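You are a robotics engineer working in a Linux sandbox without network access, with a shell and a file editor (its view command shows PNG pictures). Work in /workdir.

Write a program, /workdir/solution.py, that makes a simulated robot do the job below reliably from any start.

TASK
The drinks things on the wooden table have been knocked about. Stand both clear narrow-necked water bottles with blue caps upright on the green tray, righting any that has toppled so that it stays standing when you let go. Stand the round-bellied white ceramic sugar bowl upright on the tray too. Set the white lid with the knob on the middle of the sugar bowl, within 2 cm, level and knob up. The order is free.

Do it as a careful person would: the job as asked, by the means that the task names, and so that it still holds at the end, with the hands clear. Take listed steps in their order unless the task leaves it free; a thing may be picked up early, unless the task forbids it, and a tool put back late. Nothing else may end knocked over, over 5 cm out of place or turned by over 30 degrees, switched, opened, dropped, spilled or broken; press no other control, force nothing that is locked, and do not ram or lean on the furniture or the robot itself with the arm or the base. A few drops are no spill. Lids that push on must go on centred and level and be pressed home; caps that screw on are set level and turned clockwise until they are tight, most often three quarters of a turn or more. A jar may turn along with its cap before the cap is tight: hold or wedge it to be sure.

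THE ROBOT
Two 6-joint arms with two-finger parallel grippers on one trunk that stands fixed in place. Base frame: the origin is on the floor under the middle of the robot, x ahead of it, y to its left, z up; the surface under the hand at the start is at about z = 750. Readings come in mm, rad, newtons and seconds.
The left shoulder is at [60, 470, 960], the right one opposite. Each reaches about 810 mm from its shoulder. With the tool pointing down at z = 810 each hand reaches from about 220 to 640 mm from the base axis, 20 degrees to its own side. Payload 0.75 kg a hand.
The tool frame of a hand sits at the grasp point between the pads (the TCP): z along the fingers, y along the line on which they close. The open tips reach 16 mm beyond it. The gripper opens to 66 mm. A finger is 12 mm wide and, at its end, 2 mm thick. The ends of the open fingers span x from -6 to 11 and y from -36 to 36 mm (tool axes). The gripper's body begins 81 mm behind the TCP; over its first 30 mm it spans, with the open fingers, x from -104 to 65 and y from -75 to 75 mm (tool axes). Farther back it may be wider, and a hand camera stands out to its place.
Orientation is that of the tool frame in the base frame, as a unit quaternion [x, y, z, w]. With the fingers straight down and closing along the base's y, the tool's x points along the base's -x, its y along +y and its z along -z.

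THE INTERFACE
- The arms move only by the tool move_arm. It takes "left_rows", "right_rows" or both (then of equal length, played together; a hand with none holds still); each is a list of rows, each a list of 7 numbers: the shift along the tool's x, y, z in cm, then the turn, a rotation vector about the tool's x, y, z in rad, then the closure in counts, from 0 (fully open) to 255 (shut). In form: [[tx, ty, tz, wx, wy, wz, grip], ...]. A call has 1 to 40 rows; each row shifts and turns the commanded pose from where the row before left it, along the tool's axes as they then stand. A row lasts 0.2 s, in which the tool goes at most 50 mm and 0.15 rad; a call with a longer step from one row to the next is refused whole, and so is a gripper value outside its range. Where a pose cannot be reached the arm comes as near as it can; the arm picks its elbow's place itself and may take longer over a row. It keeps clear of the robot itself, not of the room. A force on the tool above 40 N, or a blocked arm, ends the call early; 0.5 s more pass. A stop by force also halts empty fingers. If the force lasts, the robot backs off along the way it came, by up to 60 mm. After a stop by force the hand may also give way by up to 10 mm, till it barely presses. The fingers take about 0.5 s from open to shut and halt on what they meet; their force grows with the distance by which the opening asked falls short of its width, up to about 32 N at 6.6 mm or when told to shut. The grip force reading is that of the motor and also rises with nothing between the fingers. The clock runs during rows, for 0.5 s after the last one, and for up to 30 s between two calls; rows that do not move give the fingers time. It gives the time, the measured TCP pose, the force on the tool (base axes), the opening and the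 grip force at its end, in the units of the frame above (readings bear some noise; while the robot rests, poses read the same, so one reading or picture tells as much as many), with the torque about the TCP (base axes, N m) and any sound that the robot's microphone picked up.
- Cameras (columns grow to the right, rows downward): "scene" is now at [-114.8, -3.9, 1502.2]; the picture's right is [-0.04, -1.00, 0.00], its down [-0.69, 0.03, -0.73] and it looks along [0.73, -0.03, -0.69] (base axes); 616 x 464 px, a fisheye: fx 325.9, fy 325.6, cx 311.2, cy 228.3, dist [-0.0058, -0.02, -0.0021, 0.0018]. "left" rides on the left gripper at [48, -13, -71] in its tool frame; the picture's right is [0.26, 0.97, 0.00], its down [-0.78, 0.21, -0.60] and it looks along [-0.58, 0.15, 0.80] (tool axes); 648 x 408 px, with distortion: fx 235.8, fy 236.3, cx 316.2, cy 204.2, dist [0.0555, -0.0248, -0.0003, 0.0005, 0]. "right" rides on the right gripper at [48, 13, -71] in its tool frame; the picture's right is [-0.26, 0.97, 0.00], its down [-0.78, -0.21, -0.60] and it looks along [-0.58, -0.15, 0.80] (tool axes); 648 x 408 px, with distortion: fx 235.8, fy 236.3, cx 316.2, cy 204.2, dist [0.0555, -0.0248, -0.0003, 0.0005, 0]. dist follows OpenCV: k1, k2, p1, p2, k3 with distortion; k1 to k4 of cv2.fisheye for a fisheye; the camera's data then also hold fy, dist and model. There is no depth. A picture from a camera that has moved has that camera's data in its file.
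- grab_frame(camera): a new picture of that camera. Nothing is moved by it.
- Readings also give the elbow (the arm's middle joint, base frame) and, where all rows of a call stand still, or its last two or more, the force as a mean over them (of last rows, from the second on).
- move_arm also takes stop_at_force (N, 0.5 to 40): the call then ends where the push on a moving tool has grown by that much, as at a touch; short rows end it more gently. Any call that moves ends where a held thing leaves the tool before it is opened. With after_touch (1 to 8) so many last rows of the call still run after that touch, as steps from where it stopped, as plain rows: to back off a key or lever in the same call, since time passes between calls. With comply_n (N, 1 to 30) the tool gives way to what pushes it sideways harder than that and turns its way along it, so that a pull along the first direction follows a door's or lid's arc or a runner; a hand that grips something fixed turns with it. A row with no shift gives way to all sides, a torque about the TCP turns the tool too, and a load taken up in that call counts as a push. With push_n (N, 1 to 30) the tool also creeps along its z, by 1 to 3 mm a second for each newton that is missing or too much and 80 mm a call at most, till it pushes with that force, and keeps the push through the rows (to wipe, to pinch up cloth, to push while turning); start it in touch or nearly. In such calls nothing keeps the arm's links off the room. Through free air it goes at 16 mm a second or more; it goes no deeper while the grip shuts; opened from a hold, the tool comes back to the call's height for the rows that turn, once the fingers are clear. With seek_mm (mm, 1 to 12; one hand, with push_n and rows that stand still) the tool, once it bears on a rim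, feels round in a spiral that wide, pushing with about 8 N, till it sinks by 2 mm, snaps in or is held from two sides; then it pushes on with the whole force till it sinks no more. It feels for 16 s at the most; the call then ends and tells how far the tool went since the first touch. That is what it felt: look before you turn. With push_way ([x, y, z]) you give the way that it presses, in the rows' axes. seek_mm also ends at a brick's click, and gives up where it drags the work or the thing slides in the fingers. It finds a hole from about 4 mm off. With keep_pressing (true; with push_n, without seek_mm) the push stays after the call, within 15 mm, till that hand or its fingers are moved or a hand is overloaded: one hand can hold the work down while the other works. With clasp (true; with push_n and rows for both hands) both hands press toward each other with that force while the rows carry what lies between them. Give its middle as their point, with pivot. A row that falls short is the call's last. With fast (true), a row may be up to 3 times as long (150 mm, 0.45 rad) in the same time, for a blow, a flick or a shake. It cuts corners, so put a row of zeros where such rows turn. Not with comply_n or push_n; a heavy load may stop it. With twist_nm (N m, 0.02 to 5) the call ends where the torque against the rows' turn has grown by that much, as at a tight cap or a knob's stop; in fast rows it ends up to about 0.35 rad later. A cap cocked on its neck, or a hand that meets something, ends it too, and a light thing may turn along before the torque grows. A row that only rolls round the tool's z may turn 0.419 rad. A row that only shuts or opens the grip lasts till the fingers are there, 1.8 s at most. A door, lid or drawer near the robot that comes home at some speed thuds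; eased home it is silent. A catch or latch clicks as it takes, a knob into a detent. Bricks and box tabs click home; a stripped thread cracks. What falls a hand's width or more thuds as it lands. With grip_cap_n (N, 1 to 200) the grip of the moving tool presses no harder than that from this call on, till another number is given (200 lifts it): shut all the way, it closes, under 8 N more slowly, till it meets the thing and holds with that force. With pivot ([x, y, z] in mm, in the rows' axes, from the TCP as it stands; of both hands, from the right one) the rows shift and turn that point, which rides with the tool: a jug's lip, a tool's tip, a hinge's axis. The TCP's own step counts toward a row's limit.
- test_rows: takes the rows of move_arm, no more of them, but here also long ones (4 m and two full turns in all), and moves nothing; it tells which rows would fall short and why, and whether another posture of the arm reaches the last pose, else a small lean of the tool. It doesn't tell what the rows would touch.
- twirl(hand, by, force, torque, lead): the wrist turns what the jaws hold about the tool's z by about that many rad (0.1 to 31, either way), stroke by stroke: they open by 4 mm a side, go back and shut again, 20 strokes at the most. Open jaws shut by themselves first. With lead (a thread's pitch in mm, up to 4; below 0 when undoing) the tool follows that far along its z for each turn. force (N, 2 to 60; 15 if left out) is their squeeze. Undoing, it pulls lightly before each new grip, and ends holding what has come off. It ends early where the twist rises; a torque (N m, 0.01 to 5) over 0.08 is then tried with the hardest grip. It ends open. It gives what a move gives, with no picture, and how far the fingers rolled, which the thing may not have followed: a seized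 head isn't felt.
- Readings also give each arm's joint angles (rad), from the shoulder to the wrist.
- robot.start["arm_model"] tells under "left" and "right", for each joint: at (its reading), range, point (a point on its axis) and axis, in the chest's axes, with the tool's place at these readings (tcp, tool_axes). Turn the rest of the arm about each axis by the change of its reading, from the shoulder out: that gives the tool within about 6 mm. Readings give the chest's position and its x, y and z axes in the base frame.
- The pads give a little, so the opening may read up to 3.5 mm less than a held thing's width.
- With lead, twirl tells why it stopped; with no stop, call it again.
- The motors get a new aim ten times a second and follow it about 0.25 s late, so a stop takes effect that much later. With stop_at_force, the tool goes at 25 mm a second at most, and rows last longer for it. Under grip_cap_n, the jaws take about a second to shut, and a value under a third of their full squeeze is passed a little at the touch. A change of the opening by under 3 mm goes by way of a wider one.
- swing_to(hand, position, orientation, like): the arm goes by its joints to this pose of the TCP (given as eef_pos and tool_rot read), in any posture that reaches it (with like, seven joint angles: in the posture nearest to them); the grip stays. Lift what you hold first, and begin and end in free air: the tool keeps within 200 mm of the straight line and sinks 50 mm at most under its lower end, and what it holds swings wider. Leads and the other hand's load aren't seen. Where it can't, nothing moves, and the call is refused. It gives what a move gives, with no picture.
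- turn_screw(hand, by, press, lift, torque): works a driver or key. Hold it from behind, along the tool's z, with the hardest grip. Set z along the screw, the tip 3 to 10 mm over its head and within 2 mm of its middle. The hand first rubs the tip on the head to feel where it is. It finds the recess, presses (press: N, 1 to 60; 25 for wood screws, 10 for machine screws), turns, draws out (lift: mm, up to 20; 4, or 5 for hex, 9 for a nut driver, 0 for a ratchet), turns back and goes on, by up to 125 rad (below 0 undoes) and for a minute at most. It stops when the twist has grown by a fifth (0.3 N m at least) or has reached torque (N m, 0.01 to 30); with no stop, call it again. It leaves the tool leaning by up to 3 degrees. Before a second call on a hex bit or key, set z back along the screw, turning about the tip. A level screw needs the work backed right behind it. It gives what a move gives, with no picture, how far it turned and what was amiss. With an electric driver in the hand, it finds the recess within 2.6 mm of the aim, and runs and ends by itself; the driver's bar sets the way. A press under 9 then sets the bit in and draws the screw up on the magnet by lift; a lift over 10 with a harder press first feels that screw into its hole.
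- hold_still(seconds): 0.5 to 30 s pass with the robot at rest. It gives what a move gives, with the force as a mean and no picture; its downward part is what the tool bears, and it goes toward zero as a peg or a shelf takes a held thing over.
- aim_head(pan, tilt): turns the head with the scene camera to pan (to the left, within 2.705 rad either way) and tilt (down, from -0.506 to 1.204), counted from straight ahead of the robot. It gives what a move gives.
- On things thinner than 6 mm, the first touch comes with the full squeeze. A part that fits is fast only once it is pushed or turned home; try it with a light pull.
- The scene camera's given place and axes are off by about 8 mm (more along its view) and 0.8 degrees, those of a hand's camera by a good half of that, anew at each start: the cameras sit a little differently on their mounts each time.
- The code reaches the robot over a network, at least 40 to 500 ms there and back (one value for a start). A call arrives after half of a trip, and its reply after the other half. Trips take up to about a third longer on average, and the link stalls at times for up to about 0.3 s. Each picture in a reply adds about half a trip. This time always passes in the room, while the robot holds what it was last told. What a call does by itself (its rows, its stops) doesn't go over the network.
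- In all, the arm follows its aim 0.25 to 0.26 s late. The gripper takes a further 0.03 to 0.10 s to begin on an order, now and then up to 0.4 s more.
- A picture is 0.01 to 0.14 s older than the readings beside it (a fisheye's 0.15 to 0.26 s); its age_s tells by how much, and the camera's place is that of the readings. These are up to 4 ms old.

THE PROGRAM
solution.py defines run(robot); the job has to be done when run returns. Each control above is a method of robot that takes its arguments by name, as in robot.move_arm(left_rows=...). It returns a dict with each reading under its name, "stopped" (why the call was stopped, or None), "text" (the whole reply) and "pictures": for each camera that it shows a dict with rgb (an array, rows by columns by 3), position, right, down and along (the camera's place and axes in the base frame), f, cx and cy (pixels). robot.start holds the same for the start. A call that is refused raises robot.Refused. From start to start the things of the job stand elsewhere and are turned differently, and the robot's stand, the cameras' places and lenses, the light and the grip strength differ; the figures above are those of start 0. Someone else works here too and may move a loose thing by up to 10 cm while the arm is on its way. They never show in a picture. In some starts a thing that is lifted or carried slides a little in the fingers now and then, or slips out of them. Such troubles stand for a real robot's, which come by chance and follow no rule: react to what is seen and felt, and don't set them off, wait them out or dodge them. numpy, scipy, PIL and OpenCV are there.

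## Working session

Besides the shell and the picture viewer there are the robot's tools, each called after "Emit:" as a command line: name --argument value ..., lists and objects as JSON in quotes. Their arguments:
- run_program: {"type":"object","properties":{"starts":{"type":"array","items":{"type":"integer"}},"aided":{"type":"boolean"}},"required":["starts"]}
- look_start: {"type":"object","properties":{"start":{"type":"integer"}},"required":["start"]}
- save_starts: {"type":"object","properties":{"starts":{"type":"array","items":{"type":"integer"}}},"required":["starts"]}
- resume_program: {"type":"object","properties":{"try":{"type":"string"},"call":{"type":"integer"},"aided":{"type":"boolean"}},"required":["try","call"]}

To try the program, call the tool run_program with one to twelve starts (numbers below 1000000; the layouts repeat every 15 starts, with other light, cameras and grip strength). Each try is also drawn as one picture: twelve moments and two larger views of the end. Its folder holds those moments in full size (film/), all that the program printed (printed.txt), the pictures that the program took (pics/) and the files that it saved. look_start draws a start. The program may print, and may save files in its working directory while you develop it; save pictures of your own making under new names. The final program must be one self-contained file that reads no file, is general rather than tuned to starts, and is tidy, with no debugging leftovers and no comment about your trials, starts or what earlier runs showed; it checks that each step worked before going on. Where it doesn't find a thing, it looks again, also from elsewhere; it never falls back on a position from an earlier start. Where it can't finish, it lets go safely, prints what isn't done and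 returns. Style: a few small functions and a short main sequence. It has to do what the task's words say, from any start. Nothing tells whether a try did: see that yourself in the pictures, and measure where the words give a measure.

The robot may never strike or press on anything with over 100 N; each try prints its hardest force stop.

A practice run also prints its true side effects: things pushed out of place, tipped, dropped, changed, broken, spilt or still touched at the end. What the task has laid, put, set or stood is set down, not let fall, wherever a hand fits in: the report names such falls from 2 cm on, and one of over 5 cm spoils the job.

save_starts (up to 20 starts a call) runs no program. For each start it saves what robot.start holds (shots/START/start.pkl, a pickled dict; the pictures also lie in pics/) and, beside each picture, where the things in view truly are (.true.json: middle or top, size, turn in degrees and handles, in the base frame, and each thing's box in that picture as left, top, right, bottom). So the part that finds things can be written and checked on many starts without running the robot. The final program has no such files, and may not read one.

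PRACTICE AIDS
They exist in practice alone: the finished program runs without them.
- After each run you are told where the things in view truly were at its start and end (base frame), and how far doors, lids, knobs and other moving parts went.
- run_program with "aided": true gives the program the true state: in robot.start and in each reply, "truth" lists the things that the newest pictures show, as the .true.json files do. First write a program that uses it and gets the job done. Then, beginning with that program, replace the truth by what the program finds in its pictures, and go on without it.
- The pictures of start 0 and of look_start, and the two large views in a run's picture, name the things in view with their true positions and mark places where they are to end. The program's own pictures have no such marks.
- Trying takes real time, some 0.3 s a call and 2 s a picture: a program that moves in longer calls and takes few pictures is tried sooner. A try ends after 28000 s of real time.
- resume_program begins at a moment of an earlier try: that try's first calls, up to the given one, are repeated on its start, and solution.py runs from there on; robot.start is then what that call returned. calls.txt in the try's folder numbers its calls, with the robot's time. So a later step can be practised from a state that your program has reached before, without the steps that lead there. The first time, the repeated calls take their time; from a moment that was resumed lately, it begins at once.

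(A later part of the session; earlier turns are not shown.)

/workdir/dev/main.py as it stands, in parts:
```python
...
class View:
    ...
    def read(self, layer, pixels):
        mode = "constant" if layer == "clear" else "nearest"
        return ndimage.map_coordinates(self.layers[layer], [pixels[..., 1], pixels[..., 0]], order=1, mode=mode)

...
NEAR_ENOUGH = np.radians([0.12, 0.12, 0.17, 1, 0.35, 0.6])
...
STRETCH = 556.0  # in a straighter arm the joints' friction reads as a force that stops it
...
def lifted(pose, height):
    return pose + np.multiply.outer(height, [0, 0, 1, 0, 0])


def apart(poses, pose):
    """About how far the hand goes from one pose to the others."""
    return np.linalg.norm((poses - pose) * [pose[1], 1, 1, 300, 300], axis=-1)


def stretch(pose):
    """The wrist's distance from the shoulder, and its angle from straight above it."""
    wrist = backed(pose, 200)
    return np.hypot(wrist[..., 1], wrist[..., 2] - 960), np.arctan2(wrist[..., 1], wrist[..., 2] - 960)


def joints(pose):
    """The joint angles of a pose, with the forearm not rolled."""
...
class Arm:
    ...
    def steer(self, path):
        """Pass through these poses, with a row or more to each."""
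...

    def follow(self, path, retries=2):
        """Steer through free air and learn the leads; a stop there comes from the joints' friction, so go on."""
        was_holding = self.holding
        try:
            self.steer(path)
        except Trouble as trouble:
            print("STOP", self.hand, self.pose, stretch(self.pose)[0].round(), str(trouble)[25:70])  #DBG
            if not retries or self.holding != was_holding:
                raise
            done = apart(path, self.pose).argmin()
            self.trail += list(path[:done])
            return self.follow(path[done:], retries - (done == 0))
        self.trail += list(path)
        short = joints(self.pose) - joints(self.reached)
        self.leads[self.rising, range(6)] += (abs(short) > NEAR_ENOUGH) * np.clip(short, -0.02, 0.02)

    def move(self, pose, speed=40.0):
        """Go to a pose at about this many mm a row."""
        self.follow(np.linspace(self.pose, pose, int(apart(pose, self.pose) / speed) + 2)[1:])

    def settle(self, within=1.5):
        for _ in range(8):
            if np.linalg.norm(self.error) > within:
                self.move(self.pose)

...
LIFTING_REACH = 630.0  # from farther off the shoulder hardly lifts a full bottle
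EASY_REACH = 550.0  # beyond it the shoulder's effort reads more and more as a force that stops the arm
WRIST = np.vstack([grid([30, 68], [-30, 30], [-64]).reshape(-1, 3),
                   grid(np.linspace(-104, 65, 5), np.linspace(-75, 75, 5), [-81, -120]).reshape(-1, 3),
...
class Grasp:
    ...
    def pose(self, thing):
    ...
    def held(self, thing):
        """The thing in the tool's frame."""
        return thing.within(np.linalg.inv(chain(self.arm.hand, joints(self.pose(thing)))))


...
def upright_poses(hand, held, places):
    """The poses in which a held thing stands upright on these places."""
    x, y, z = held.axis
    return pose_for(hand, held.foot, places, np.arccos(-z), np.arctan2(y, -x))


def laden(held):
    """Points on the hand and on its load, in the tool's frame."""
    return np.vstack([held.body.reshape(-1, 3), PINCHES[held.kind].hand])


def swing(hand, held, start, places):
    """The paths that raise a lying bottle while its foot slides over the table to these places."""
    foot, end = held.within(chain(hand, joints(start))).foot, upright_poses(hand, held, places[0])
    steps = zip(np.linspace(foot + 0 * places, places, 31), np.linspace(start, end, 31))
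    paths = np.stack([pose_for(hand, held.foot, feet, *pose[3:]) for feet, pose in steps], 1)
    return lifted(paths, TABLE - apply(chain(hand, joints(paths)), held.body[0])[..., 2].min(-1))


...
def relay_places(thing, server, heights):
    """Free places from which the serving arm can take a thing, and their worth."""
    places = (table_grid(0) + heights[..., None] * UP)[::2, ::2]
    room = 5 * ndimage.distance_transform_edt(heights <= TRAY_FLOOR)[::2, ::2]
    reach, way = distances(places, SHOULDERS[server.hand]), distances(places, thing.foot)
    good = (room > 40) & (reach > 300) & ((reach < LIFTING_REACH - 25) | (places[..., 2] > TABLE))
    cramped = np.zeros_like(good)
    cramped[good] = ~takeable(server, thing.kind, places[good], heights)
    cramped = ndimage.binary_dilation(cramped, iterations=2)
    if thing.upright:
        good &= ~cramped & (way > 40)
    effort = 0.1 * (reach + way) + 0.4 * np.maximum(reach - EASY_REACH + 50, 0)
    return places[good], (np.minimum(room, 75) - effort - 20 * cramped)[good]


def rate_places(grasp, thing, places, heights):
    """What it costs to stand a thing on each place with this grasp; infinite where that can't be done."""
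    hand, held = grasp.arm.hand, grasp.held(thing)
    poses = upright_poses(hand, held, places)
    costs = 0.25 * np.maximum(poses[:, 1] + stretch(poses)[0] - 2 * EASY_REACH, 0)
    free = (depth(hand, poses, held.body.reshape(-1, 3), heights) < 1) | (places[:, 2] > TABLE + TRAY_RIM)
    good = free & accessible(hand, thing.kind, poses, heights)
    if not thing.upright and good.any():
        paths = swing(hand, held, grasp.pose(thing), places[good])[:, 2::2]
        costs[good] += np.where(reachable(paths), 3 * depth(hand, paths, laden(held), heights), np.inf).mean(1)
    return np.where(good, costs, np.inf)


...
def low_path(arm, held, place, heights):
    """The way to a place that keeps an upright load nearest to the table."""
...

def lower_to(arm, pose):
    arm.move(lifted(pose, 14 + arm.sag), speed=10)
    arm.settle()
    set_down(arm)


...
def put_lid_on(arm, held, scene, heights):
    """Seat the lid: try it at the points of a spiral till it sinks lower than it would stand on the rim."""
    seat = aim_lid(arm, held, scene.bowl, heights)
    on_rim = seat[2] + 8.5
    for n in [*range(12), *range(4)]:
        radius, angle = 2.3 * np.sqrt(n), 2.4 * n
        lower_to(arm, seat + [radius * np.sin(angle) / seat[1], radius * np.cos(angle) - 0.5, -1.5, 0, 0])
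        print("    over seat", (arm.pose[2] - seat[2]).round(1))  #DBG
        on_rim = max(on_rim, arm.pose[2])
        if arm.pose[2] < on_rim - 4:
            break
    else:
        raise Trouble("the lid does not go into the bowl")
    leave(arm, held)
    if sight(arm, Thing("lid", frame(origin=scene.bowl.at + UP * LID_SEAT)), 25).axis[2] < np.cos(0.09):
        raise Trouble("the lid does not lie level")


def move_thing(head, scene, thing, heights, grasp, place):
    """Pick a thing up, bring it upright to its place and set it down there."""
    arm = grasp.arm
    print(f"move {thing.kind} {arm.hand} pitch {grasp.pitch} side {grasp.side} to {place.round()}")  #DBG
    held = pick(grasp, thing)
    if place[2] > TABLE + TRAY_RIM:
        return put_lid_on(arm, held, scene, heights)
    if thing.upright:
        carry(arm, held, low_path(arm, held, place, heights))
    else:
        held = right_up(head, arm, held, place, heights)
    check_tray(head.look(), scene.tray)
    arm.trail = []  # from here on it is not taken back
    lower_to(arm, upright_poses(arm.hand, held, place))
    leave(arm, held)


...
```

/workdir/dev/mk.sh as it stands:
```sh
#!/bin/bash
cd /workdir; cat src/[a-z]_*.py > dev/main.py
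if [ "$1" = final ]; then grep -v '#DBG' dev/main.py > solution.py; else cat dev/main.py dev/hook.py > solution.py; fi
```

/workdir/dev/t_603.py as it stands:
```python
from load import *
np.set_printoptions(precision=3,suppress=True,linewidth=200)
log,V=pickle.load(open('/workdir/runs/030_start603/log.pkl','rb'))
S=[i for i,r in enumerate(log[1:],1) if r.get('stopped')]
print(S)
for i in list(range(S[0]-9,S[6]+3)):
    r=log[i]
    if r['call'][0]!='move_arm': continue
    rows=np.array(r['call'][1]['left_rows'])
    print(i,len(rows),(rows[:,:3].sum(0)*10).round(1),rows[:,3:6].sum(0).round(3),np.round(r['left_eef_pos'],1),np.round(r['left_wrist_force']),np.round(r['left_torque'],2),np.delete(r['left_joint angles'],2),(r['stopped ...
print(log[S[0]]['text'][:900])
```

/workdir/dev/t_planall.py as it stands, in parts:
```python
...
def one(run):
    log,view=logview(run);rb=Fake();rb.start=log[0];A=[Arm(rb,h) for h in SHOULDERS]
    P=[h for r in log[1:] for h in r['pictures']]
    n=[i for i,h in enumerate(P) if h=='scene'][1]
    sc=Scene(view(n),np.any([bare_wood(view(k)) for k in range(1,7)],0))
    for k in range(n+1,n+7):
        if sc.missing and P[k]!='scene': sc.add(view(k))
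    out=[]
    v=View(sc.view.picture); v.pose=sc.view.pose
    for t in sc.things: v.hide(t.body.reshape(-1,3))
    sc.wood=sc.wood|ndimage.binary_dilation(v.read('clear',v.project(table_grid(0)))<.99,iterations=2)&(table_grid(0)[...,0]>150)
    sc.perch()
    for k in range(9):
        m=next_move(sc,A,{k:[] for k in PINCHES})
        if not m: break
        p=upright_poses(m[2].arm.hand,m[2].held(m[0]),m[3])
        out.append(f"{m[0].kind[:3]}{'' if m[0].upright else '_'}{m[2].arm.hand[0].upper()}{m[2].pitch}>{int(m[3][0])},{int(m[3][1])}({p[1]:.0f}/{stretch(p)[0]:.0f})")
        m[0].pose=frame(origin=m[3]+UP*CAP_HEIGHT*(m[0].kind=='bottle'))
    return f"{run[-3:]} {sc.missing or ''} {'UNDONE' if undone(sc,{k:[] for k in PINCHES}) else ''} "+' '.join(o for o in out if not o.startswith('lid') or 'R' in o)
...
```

```bash
cd /workdir/dev; python - <<'E'
s=open('t_planall.py').read()
s=s.replace("""        m[0].pose=frame""","""        if m[0].kind=='bottle':
            a=m[2].arm; g=m[2].pose(m[0]); a.angles=joints(g); held=m[2].held(m[0])
            path=low_path(a,held,m[3],m[1]) if m[0].upright else swing(a.hand,held,g,m[3][None])[0]
            q=joints(path)[:,1]; back=np.maximum(-np.diff(q),0); far=path[1:,1]>600
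            out[-1]+=f"[max{path[:,1].max():.0f} back{1000*back[far].sum():.0f}@{path[1:,1][back>.002].max(initial=0):.0f}]"
        else: out.pop()
        m[0].pose=frame""")
open('t_planall2.py','w').write(s)
E
cd ..; dev/mk.sh final; cp solution.py dev/main.py; cd dev; python t_planall2.py
```

```text
400   botR0.8>290,130(644/520)[max644 back0@364] botL0.8>530,90(606/485)[max606 back0@0] bot_R0.25>300,90(608/413)[max636 back86@636] botL1.3>680,200(675/486)[max675 back0@442]
401   botR0.8>300,100(620/497)[max620 back0@441] botL1.3>710,280(676/487)[max687 back32@685] bot_R0.25>350,110(647/449)[max682 back125@682] botL1.3>610,140(641/452)[max641 back0@0]
402   botR1.3>290,140(651/462)[max651 back0@405] botL0.8>580,210(583/463)[max583 back0@0] bot_R0.25>290,120(632/437)[max655 back65@655] botL1.3>740,310(698/509)[max698 back0@412]
403   botR0.8>260,130(634/510)[max634 back0@0] botL0.8>650,370(600/479)[max600 back0@387] bot_R0.5>320,110(635/457)[max647 back47@647] botL0.8>520,220(525/408)[max525 back0@437]
404   botR0.8>290,100(616/493)[max616 back0@0] botL0.8>560,140(600/480)[max600 back0@0] bot_R0.25>290,90(604/409)[max626 back50@626] botL1.3>690,280(657/468)[max657 back0@436]
405   botR0.8>300,140(657/533)[max657 back0@0] botL1.3>640,200(639/450)[max639 back0@407] bot_R0.25>300,130(645/450)[max667 back65@667] botL1.3>740,340(691/502)[max691 back0@409]
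406   botR0.8>300,140(657/533)[max657 back0@0] botL0.8>650,350(603/482)[max603 back0@407] bot_R0.25>290,70(586/391)[max619 back100@619] botL0.8>510,210(521/405)[max521 back0@458]
407   botR0.8>290,100(616/493)[max616 back0@0] botL1.3>690,290(654/466)[max668 back40@666] bot_R0.25>300,80(599/403)[max623 back59@623] botL0.8>580,140(617/496)[max617 back0@0]
408   botR0.8>290,90(607/484)[max607 back0@0] botL1.3>670,230(655/466)[max678 back70@677] bot_R0.25>290,80(595/399)[max617 back49@617] botL1.3>570,70(647/459)[max647 back0@0]
409   botR0.8>260,140(643/520)[max643 back0@0] botL0.8>630,390(577/457)[max577 back0@378] bot_R0.5>310,110(631/452)[max645 back53@645] botL0.8>500,250(493/379)[max493 back0@430]
410   botR0.8>290,90(607/484)[max607 back0@284] botL0.8>650,300(615/494)[max626 back35@624] bot_R0.25>290,90(604/409)[max624 back38@624] botL0.8>560,160(590/469)[max590 back0@0]
411   botR0.8>290,140(653/529)[max653 back0@0] botL1.3>650,190(652/463)[max665 back38@664] bot_R0.25>290,110(623/428)[max647 back70@647] botL0.8>510,60(610/489)[max610 back0@0]
412   botR0.8>280,90(603/481)[max603 back0@0] botL0.8>600,190(610/488)[max610 back0@436] bot_R0.5>330,110(639/455)[max650 back35@650] botL1.3>720,330(674/485)[max674 back0@440]
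413   botR0.8>290,30(552/432)[max552 back0@0] botL1.3>700,260(673/484)[max681 back25@679] bot_R0.5>310,100(622/441)[max644 back103@644] botL1.3>590,120(634/446)[max634 back0@0]
414   botL1.3>680,290(645/456)[max655 back29@653] bot_R0.5>290,130(642/464)[max654 back44@654] botL0.8>570,140(609/488)[max609 back0@0]
507   botR1.3>290,140(651/462)[max651 back0@398] botL0.8>580,210(583/463)[max583 back0@402] bot_R0.25>300,110(626/431)[max652 back74@652] botL1.3>740,310(698/509)[max698 back0@422]
```

```bash
cd /workdir; python - <<'E'
import sys; sys.path.insert(0,'dev'); from sub import *
cut('e_arm.py',"    def follow(self","    def move(self",'''    def follow(self, path, retries=3):
        """Steer through free air and learn the leads.

        A stop there comes from the joints' friction; it reads lowest when a load goes straight up, or down."""
        was_holding = self.holding
        try:
            self.steer(path)
        except Trouble as trouble:
            print("STOP", self.hand, self.pose, stretch(self.pose)[0].round(), str(trouble)[25:70])  #DBG
            if not retries or self.holding != was_holding:
                raise
            done = apart(path, self.pose).argmin()
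            self.trail += list(path[:done])
            if was_holding:
                self.follow(lifted(self.pose, path[done, 2] + 15 - self.pose[2])[None], 0)
            return self.follow(path[done:], retries - 1)
        self.trail += list(path)
        short = joints(self.pose) - joints(self.reached)
        self.leads[self.rising, range(6)] += (abs(short) > NEAR_ENOUGH) * np.clip(short, -0.02, 0.02)

''')
sub('i_handle.py',"""def lower_to(arm, pose):
    arm.move(lifted(pose, 14 + arm.sag), speed=10)
    arm.settle()
""","""def lower_to(arm, pose, within):
    arm.move(lifted(pose, 14 + arm.sag), speed=10)
    arm.settle(within)
""")
sub('i_handle.py',"- 0.5, -1.5, 0, 0])","- 0.5, -1.5, 0, 0], within=1.5)")
sub('i_handle.py',"lower_to(arm, upright_poses(arm.hand, held, place))","lower_to(arm, upright_poses(arm.hand, held, place), within=5)")
E
sed -n '/def follow/,/def settle/p' src/e_arm.py; dev/mk.sh; awk 'length>120 && !/#DBG/' dev/main.py
```

```text
    def follow(self, path, retries=3):
        """Steer through free air and learn the leads.

        A stop there comes from the joints' friction; it reads lowest when a load goes straight up, or down."""
        was_holding = self.holding
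        try:
            self.steer(path)
        except Trouble as trouble:
            print("STOP", self.hand, self.pose, stretch(self.pose)[0].round(), str(trouble)[25:70])  #DBG
            if not retries or self.holding != was_holding:
                raise
            done = apart(path, self.pose).argmin()
            self.trail += list(path[:done])
            if was_holding:
                self.follow(lifted(self.pose, path[done, 2] + 15 - self.pose[2])[None], 0)
            return self.follow(path[done:], retries - 1)
        self.trail += list(path)
        short = joints(self.pose) - joints(self.reached)
        self.leads[self.rising, range(6)] += (abs(short) > NEAR_ENOUGH) * np.clip(short, -0.02, 0.02)

    def move(self, pose, speed=40.0):
        """Go to a pose at about this many mm a row."""
        self.follow(np.linspace(self.pose, pose, int(apart(pose, self.pose) / speed) + 2)[1:])

    def settle(self, within=1.5):
```

Emit:
run_program --starts '[603,507]'

```text
start 603: the program ran to its end; ended at 783 s after 397 calls; force stops 4, the hardest at 40 N; side effects: none; picture: runs/031_start603/film.png
truly, at the start (base frame, mm): water bottle middle [340.0, -100.0, 782.0], turned 1.0 degrees; canteen tray top [679.0, 165.0, 754.0], turned 14.0 degrees; water bottle middle [241.0, -334.0, 856.0], turned -161.0 degrees; sugar bowl middle [280.0, 215.0, 782.0], turned 166.0 degrees; sugar bowl lid middle [351.0, 48.0, 768.0], turned -90.0 degrees; lid middle [241.0, -334.0, 960.0], turned -161.0 degrees; lid middle [343.0, -203.0, 782.0], turned 1.0 degrees; paper cup middle [270.0, 490.0, 805.0], turned -110.0 degrees; cup lid middle [478.0, -240.0, 765.0], turned -68.0 degrees; cup lid middle [478.0, -240.0, 759.0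], turned 75.0 degrees; cup lid middle [481.0, -302.0, 782.0], turned -161.0 degrees; near box clip middle [624.0, 552.0, 911.0], turned to -0.0 degrees (shut 0.0, open 100.0); cup lid middle [478.0, -335.0, 759.0], turned 123.0 degrees; cup lid middle [567.0, -266.0, 771.0], turned -166.0 degrees; small basket lid middle [500.0, 696.0, 1036.0], turned -88.0 degrees; cup lid middle [609.0, -183.0, 765.0], turned -143.0 degrees
truly, at the end (base frame, mm): water bottle middle [601.0, 86.0, 860.0], turned 101.0 degrees; canteen tray top [679.0, 165.0, 754.0], turned 14.0 degrees; water bottle middle [702.0, 251.0, 860.0], turned -96.0 degrees; sugar bowl middle [545.0, 207.0, 786.0], turned 176.0 degrees; sugar bowl lid middle [545.0, 207.0, 830.0], turned -65.0 degrees; small basket lid middle [500.0, 696.0, 1036.0], turned -88.0 degrees; small lidded basket middle [500.0, 696.0, 992.0], turned -88.0 degrees; paper cup middle [270.0, 490.0, 805.0], turned -110.0 degrees; medium basket lid middle [500.0, 688.0, 948.0], turned -94.0 degrees; paper cup middle [250.0, 650.0, 805.0], turned -90.0 degrees; medium lidded basket middle [500.0, 688.0, 898.0], turned -94.0 degrees; near box clip middle [624.0, 552.0, 911.0], turned to -0.0 degrees (shut 0.0, open 100.0); cup lid middle [478.0, -535.0, 765.0], turned -110.0 degrees; large basket lid middle [500.0, 680.0, 849.0], turned -87.0 degrees; cup lid middle [478.0, -535.0, 759.0], turned -83.0 degrees; cup lid middle [560.0, -560.0, 801.0], turned -154.0 degrees
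truly, parts that move: near box clip turns from 0 (shut) to 100 (open) degrees: -0 at the start, -0 to -0 on the way, -0 at the end
moves|['bowll', 'bowll', 'lidl', 'bottr', 'bottl', 'bottr', 'bottl']|Trying again: the bowl is not where it was|STOP left [ -0.4 664.3 970.5   1.3  -0. ] 478.0 t: stopped in row 2 (left hand): the force|STOP left [ -0.4 663.7 967.    1.2   0. ] 480.0 t: stopped in row 6 (left hand): the force|Trying again: the left arm stopped short: stopped in row 6 (left hand): the force on the t|STOP left [ -0.4 664.4 971.    1.3   0. ] 479.0 t: stopped in row 6 (left hand): the force|STOP left [ -0.4 663.5 968.8   1.3   0. ] 479.0 t: stopped in row 4 (left hand): the force|STOP left [  -1.   355.4 1119.9    1.3    0. ] 260.0 t: out of reach

start 507: the program ran to its end; ended at 923 s after 455 calls; force stops 0; side effects: none; picture: runs/031_start507/film.png
truly, at the start (base frame, mm): water bottle middle [347.0, -49.0, 781.0], turned 3.0 degrees; canteen tray top [660.0, 206.0, 754.0], turned -105.0 degrees; water bottle middle [305.0, -133.0, 856.0], turned -105.0 degrees; sugar bowl middle [274.0, 417.0, 782.0], turned 68.0 degrees; sugar bowl lid middle [351.0, 98.0, 768.0], turned -90.0 degrees; lid middle [305.0, -133.0, 960.0], turned -105.0 degrees; lid middle [352.0, -153.0, 781.0], turned 3.0 degrees; cup lid middle [478.0, -190.0, 765.0], turned -68.0 degrees; cup lid middle [478.0, -190.0, 759.0], turned 75.0 degrees; cup lid middle [481.0, -252.0, 782.0], turned -161.0 degrees; cup lid middle [609.0, -133.0, 765.0], turned -143.0 degrees; paper cup middle [270.0, 540.0, 805.0], turned -110.0 degrees; cup lid middle [609.0, -133.0, 759.0], turned 141.0 degrees; cup lid middle [567.0, -216.0, 771.0], turned -166.0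 degrees; cup lid middle [478.0, -285.0, 759.0], turned 123.0 degrees; cup lid middle [582.0, -274.0, 799.0], turned -157.0 degrees
truly, at the end (base frame, mm): water bottle middle [724.0, 303.0, 860.0], turned 111.0 degrees; canteen tray top [660.0, 206.0, 754.0], turned -105.0 degrees; water bottle middle [584.0, 208.0, 860.0], turned -57.0 degrees; sugar bowl middle [627.0, 344.0, 786.0], turned 73.0 degrees; sugar bowl lid middle [627.0, 343.0, 830.0], turned -52.0 degrees; paper cup middle [270.0, 540.0, 805.0], turned -110.0 degrees; small basket lid middle [500.0, 746.0, 1036.0], turned -88.0 degrees; small lidded basket middle [500.0, 746.0, 992.0], turned -88.0 degrees; medium basket lid middle [500.0, 738.0, 948.0], turned -94.0 degrees; cup lid middle [478.0, -485.0, 765.0], turned -110.0 degrees; cup lid middle [478.0, -485.0, 759.0], turned -83.0 degrees; medium lidded basket middle [500.0, 738.0, 898.0], turned -94.0 degrees; paper cup middle [250.0, 700.0, 805.0], turned -90.0 degrees; cup lid middle [507.0, -578.0, 782.0], turned -75.0 degrees; cup lid middle [560.0, -510.0, 801.0], turned -154.0 degrees; lid middle [584.0, 208.0, 964.0], turned -57.0 degrees
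truly, parts that move: near box clip turns from 0 (shut) to 100 (open) degrees: -0 at the start, -0 to -0 on the way, -0 at the end
moves|['bowll', 'lidl', 'bottr', 'bottl', 'bottr', 'bottl']|STOP right [   1.2  570.2 1091.4    1.2   -0. ] 430.0 rt: out of reach
```

```bash
cd /workdir; grep -n -B6 -A5 "STOP left . -0.[45]" runs/031_start603/out.txt | cut -c1-130 | head -40; cd dev; sed -i 's/030_start603/031_start603/; s/S\[0\]-9,S\[6\]+3/S[0]-6,S[3]+9/; $d' t_603.py; python t_603.py
```

```text
91-    carry 29.6 [ 2.3 -0.7  0.4] F [-20.  12.  -4.] D 483.0 sag 0
92-    carry 29.6 [ 1.6  0.6 -3.5] F [-20.  12.  -3.] D 493.0 sag 0
93-    carry 29.6 [-2.5 -0.7 -2.8] F [ 4. -4. -7.] D 496.0 sag 0
94-    carry 29.6 [  0.5  -0.1 -15.7] F [ 24.  -8. -11.] D 486.0 sag 0
95-    carry 29.6 [ -1.1  -0.1 -17.1] F [ 32. -14. -16.] D 479.0 sag 0
96-  tray [0.3 0.3 0. ] 0.69 0.6901526150307902
97:STOP left [ -0.4 664.3 970.5   1.3  -0. ] 478.0 t: stopped in row 2 (left hand): the force on
98:STOP left [ -0.4 663.7 967.    1.2   0. ] 480.0 t: stopped in row 6 (left hand): the force on
99-Trying again: the left arm stopped short: stopped in row 6 (left hand): the force on the tool passed its limit at 40 N (the rea
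100:STOP left [ -0.4 664.4 971.    1.3   0. ] 479.0 t: stopped in row 6 (left hand): the force on
101:STOP left [ -0.4 663.5 968.8   1.3   0. ] 479.0 t: stopped in row 4 (left hand): the force on
102-    down [ 4.8  9.4 10.6 15.3] [-1.7  0.9 15.3]
103-    released [1.5 0.5 3.1]
104-survey tray[672, 160, 750]0.68 bowl[544, 204, 750]1.10 lid[544, 204, 808]inf bottle[697, 248, 959]0.94 bottle[336, -206, 782]0
105-move bottle right pitch 0.25 side 0 to [290.  80. 750.]
106-  see bottle [-0.3  0.7 -0.1] 0.93 [  0.9 -56.9   2.6] err [-0.1 -0.4  0.3]
[253, 254, 255, 256]
247 4 [ 4.7 29.9 -9.8] [-0.042  0.004 -0.012] [686.8 213.3 963.1] [ 24.  -8. -11.] [ 0.08  0.27 -0.03] [ 0.386  0.623  1.433 -0.056 -0.15   0.016] 
248 5 [-12.   19.5 -11.8] [-0.028 -0.03  -0.007] [686.7 232.7 962.8] [ 32. -14. -16.] [0.03 0.4  0.1 ] [ 0.36   0.604  1.48  -0.052 -0.187  0.014] 
251 2 [-10.5   0.5  -3.2] [-0.001 -0.017  0.   ] [686.8 233.9 962.8] [ 27. -12. -22.] [-0.13 -0.23  0.06] [ 0.358  0.6    1.482 -0.054 -0.188  0.009] 
252 2 [-17.9   0.9  -2.7] [-0.002 -0.032  0.   ] [686.9 233.2 964.7] [ 17.  -7. -28.] [-0.14 -0.14  0.06] [ 0.358  0.6    1.48  -0.061 -0.188  0.017] 
253 2 [-10.2   0.5  -3.4] [-0.001 -0.016  0.   ] [687.1 233.3 965.8] [ 2. -1. -1.] [-0.21 -0.31  0.01] [ 0.358  0.599  1.478 -0.061 -0.187  0.017] stopped in row 2
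254 6 [-100.6    4.6  -32.5] [-0.012 -0.139  0.006] [686.8 234.1 963.4] [ 6. -0.  1.] [ 0.16  0.22 -0.05] [ 0.356  0.599  1.47  -0.075 -0.15   0.026] stopped in row 6
255 7 [-82.    2.7 -29.5] [-0.01  -0.164  0.004] [687.5 234.3 966.6] [ 0. -1. -1.] [-0.15 -0.28 -0.01] [ 0.358  0.597  1.473 -0.038 -0.171 -0.012] stopped in row 6
256 4 [-86.9   4.6 -28.9] [-0.008 -0.139  0.006] [687.4 235.6 965.4] [ 1.  0. -1.] [-0.1  -0.31 -0.02] [ 0.354  0.597  1.475 -0.063 -0.164  0.009] stopped in row 4
257 2 [-3.4  0.1 -0.8] [-0.004 -0.022  0.005] [687.4 235.9 965.7] [ 1. -0.  0.] [ 0.2   0.34 -0.03] [ 0.354  0.597  1.48  -0.049 -0.18  -0.007] 
258 2 [ 3.8 -0.3  1.3] [ 0. -0. -0.] [687.4 236.4 965.9] [ 4. -0.  1.] [ 0.22  0.44 -0.07] [ 0.354  0.597  1.485 -0.028 -0.195 -0.033] 
259 2 [ 3.6 -4.7  1.3] [ 0.007 -0.     0.002] [686.5 232.9 963.4] [ 4. -2.  3.] [0.14 0.47 0.03] [ 0.36   0.604  1.487 -0.03  -0.209 -0.028] 
260 2 [2.7 4.2 1.2] [-0.006 -0.007 -0.002] [687.2 233.3 963.2] [-1. -1.  4.] [0.05 0.56 0.07] [ 0.358  0.606  1.487 -0.038 -0.22  -0.017] 
261 2 [-15.1  -1.   -4. ] [ 0.001 -0.035  0.003] [687.6 233.6 965. ] [10. -4. -2.] [0.07 0.43 0.07] [ 0.358  0.607  1.492 -0.042 -0.241 -0.017] 
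262 1 [0 0 0] [0 0 0] [687.7 233.7 965.1] [ 3. -2. -1.] [ 0.11  0.42 -0.02] [ 0.358  0.607  1.492 -0.042 -0.244 -0.017] 
263 3 [0 0 0] [0 0 0] [688.3 235.  965.8] [ 4. -3. -2.] [0.1  0.39 0.02] [ 0.356  0.606  1.494 -0.037 -0.248 -0.028] 
264 1 [0 0 0] [0 0 0] [688.4 235.  966.1] [ 4. -2. -2.] [ 0.19  0.34 -0.05] [ 0.356  0.606  1.492 -0.035 -0.248 -0.028] 
```

```bash
cd /workdir; python - <<'E'
import sys; sys.path.insert(0,'dev'); from sub import *
cut('e_arm.py',"    def follow(self","    def move(self",'''    def follow(self, path, retries=2):
        """Steer through free air, where a stop comes from the joints' friction, and learn the leads."""
        was_holding = self.holding
        try:
            self.steer(path)
        except Trouble as trouble:
            print("STOP", self.hand, self.pose, stretch(self.pose)[0].round(), str(trouble)[25:70])  #DBG
            if not retries or self.holding != was_holding:
                raise
            done = apart(path, self.pose).argmin()
            self.trail += list(path[:done])
            return self.follow(path[done:], retries - (done == 0))
        self.trail += list(path)
        short = joints(self.pose) - joints(self.reached)
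        self.leads[self.rising, range(6)] += (abs(short) > NEAR_ENOUGH) * np.clip(short, -0.02, 0.02)

''')
sub('h_plan.py',"""EASY_REACH = 550.0  # beyond it the shoulder's effort reads more and more as a force that stops the arm
""","")
sub('h_plan.py',"0.4 * np.maximum(reach - EASY_REACH + 50, 0)","0.4 * np.maximum(reach - 500, 0)")
sub('h_plan.py',"0.25 * np.maximum(poses[:, 1] + stretch(poses)[0] - 2 * EASY_REACH, 0)","0.5 * np.maximum(stretch(poses)[0] - STRETCH + 40, 0)")
sub('h_plan.py',"""laden(held), heights), np.inf).mean(1)
""","""laden(held), heights), np.inf).mean(1)
        costs[good] += 0.6 * np.maximum(paths[..., 1].max(1) - LIFTING_REACH, 0)
""")
E
dev/mk.sh final; cp solution.py dev/main.py; cd dev; python t_planall2.py
```

```text
400   botR0.8>290,130(644/520)[max644 back0@364] botL1.3>690,200(685/495)[max685 back0@0] bot_R0.25>300,80(599/404)[max629 back94@629] botL0.8>530,90(606/485)[max606 back0@0]
401   botR0.8>300,110(629/506)[max629 back0@441] botL1.3>720,280(686/497)[max688 back8@686] bot_R0.25>300,50(571/374)[max629 back179@629] botL0.8>600,140(634/512)[max634 back0@0]
402   botR0.8>290,140(653/529)[max653 back0@406] botL0.8>580,210(583/463)[max583 back0@0] bot_R0.25>330,60(594/399)[max626 back101@626] botL1.3>740,300(700/511)[max700 back0@480]
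403   botR0.8>260,140(643/520)[max643 back0@0] botL0.8>650,370(600/479)[max600 back0@380] bot_R0.5>290,100(614/437)[max630 back61@630] botL0.8>520,220(525/408)[max525 back0@433]
404   botR0.8>290,100(616/493)[max616 back0@0] botL1.3>700,280(667/478)[max671 back12@670] bot_R0.25>290,90(604/409)[max626 back50@626] botL0.8>560,140(600/480)[max600 back0@0]
405   botR0.8>300,140(657/533)[max657 back0@0] botL1.3>750,340(701/512)[max701 back0@407] bot_R0.25>300,80(599/404)[max631 back106@631] botL0.8>640,200(641/519)[max641 back0@0]
406   botR0.8>300,140(657/533)[max657 back0@0] botL0.8>650,350(603/482)[max603 back0@407] bot_R0.25>290,70(586/391)[max619 back100@619] botL0.8>510,210(521/405)[max521 back0@458]
407   botR0.8>300,110(629/506)[max629 back0@0] botL1.3>700,290(664/475)[max668 back20@666] bot_R0.25>300,80(599/403)[max623 back59@623] botL0.8>600,140(634/512)[max634 back0@0]
408   botR0.8>290,90(607/484)[max607 back0@0] botL1.3>680,230(664/475)[max683 back57@682] bot_R0.25>290,80(595/399)[max617 back49@617] botL1.3>630,100(679/490)[max679 back0@0]
409   botR0.8>260,140(643/520)[max643 back0@0] botL0.8>630,390(577/457)[max577 back0@378] bot_R0.5>310,90(613/434)[max630 back69@630] botL0.8>500,250(493/379)[max493 back0@446]
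410   botR1.05>290,150(662/499)[max662 back0@294] botL0.8>660,300(625/503)[max625 back5@622] bot_R0.25>290,90(604/409)[max624 back38@624] botL0.8>600,180(614/493)[max614 back0@0]
411   botR0.8>290,140(653/529)[max653 back0@0] botL1.3>660,190(661/472)[max669 back24@668] bot_R0.25>290,80(595/400)[max625 back95@625] botL0.8>550,60(640/518)[max640 back0@0]
412   botR0.8>300,130(648/524)[max648 back0@0] botL1.3>730,330(684/495)[max684 back0@414] bot_R0.5>330,80(612/428)[max628 back57@628] botL0.8>600,190(610/488)[max610 back0@473]
413   botR0.8>290,30(552/432)[max552 back0@0] botL1.3>710,260(682/493)[max687 back14@686] bot_R0.5>310,80(604/423)[max630 back128@630] botL0.8>590,120(636/514)[max636 back0@0]
414   botL0.8>670,290(637/515)[max639 back14@638] bot_R0.5>290,80(596/418)[max615 back74@615] botL0.8>580,140(617/496)[max617 back0@0]
507   botR0.8>280,130(640/517)[max640 back0@400] botL0.8>580,210(583/463)[max583 back0@404] bot_R0.25>320,70(598/403)[max630 back102@630] botL1.3>740,310(698/509)[max698 back0@466]
```

```bash
cd /workdir; dev/mk.sh; awk 'length>120 && !/#DBG/' dev/main.py
```

```text
(no output)
```

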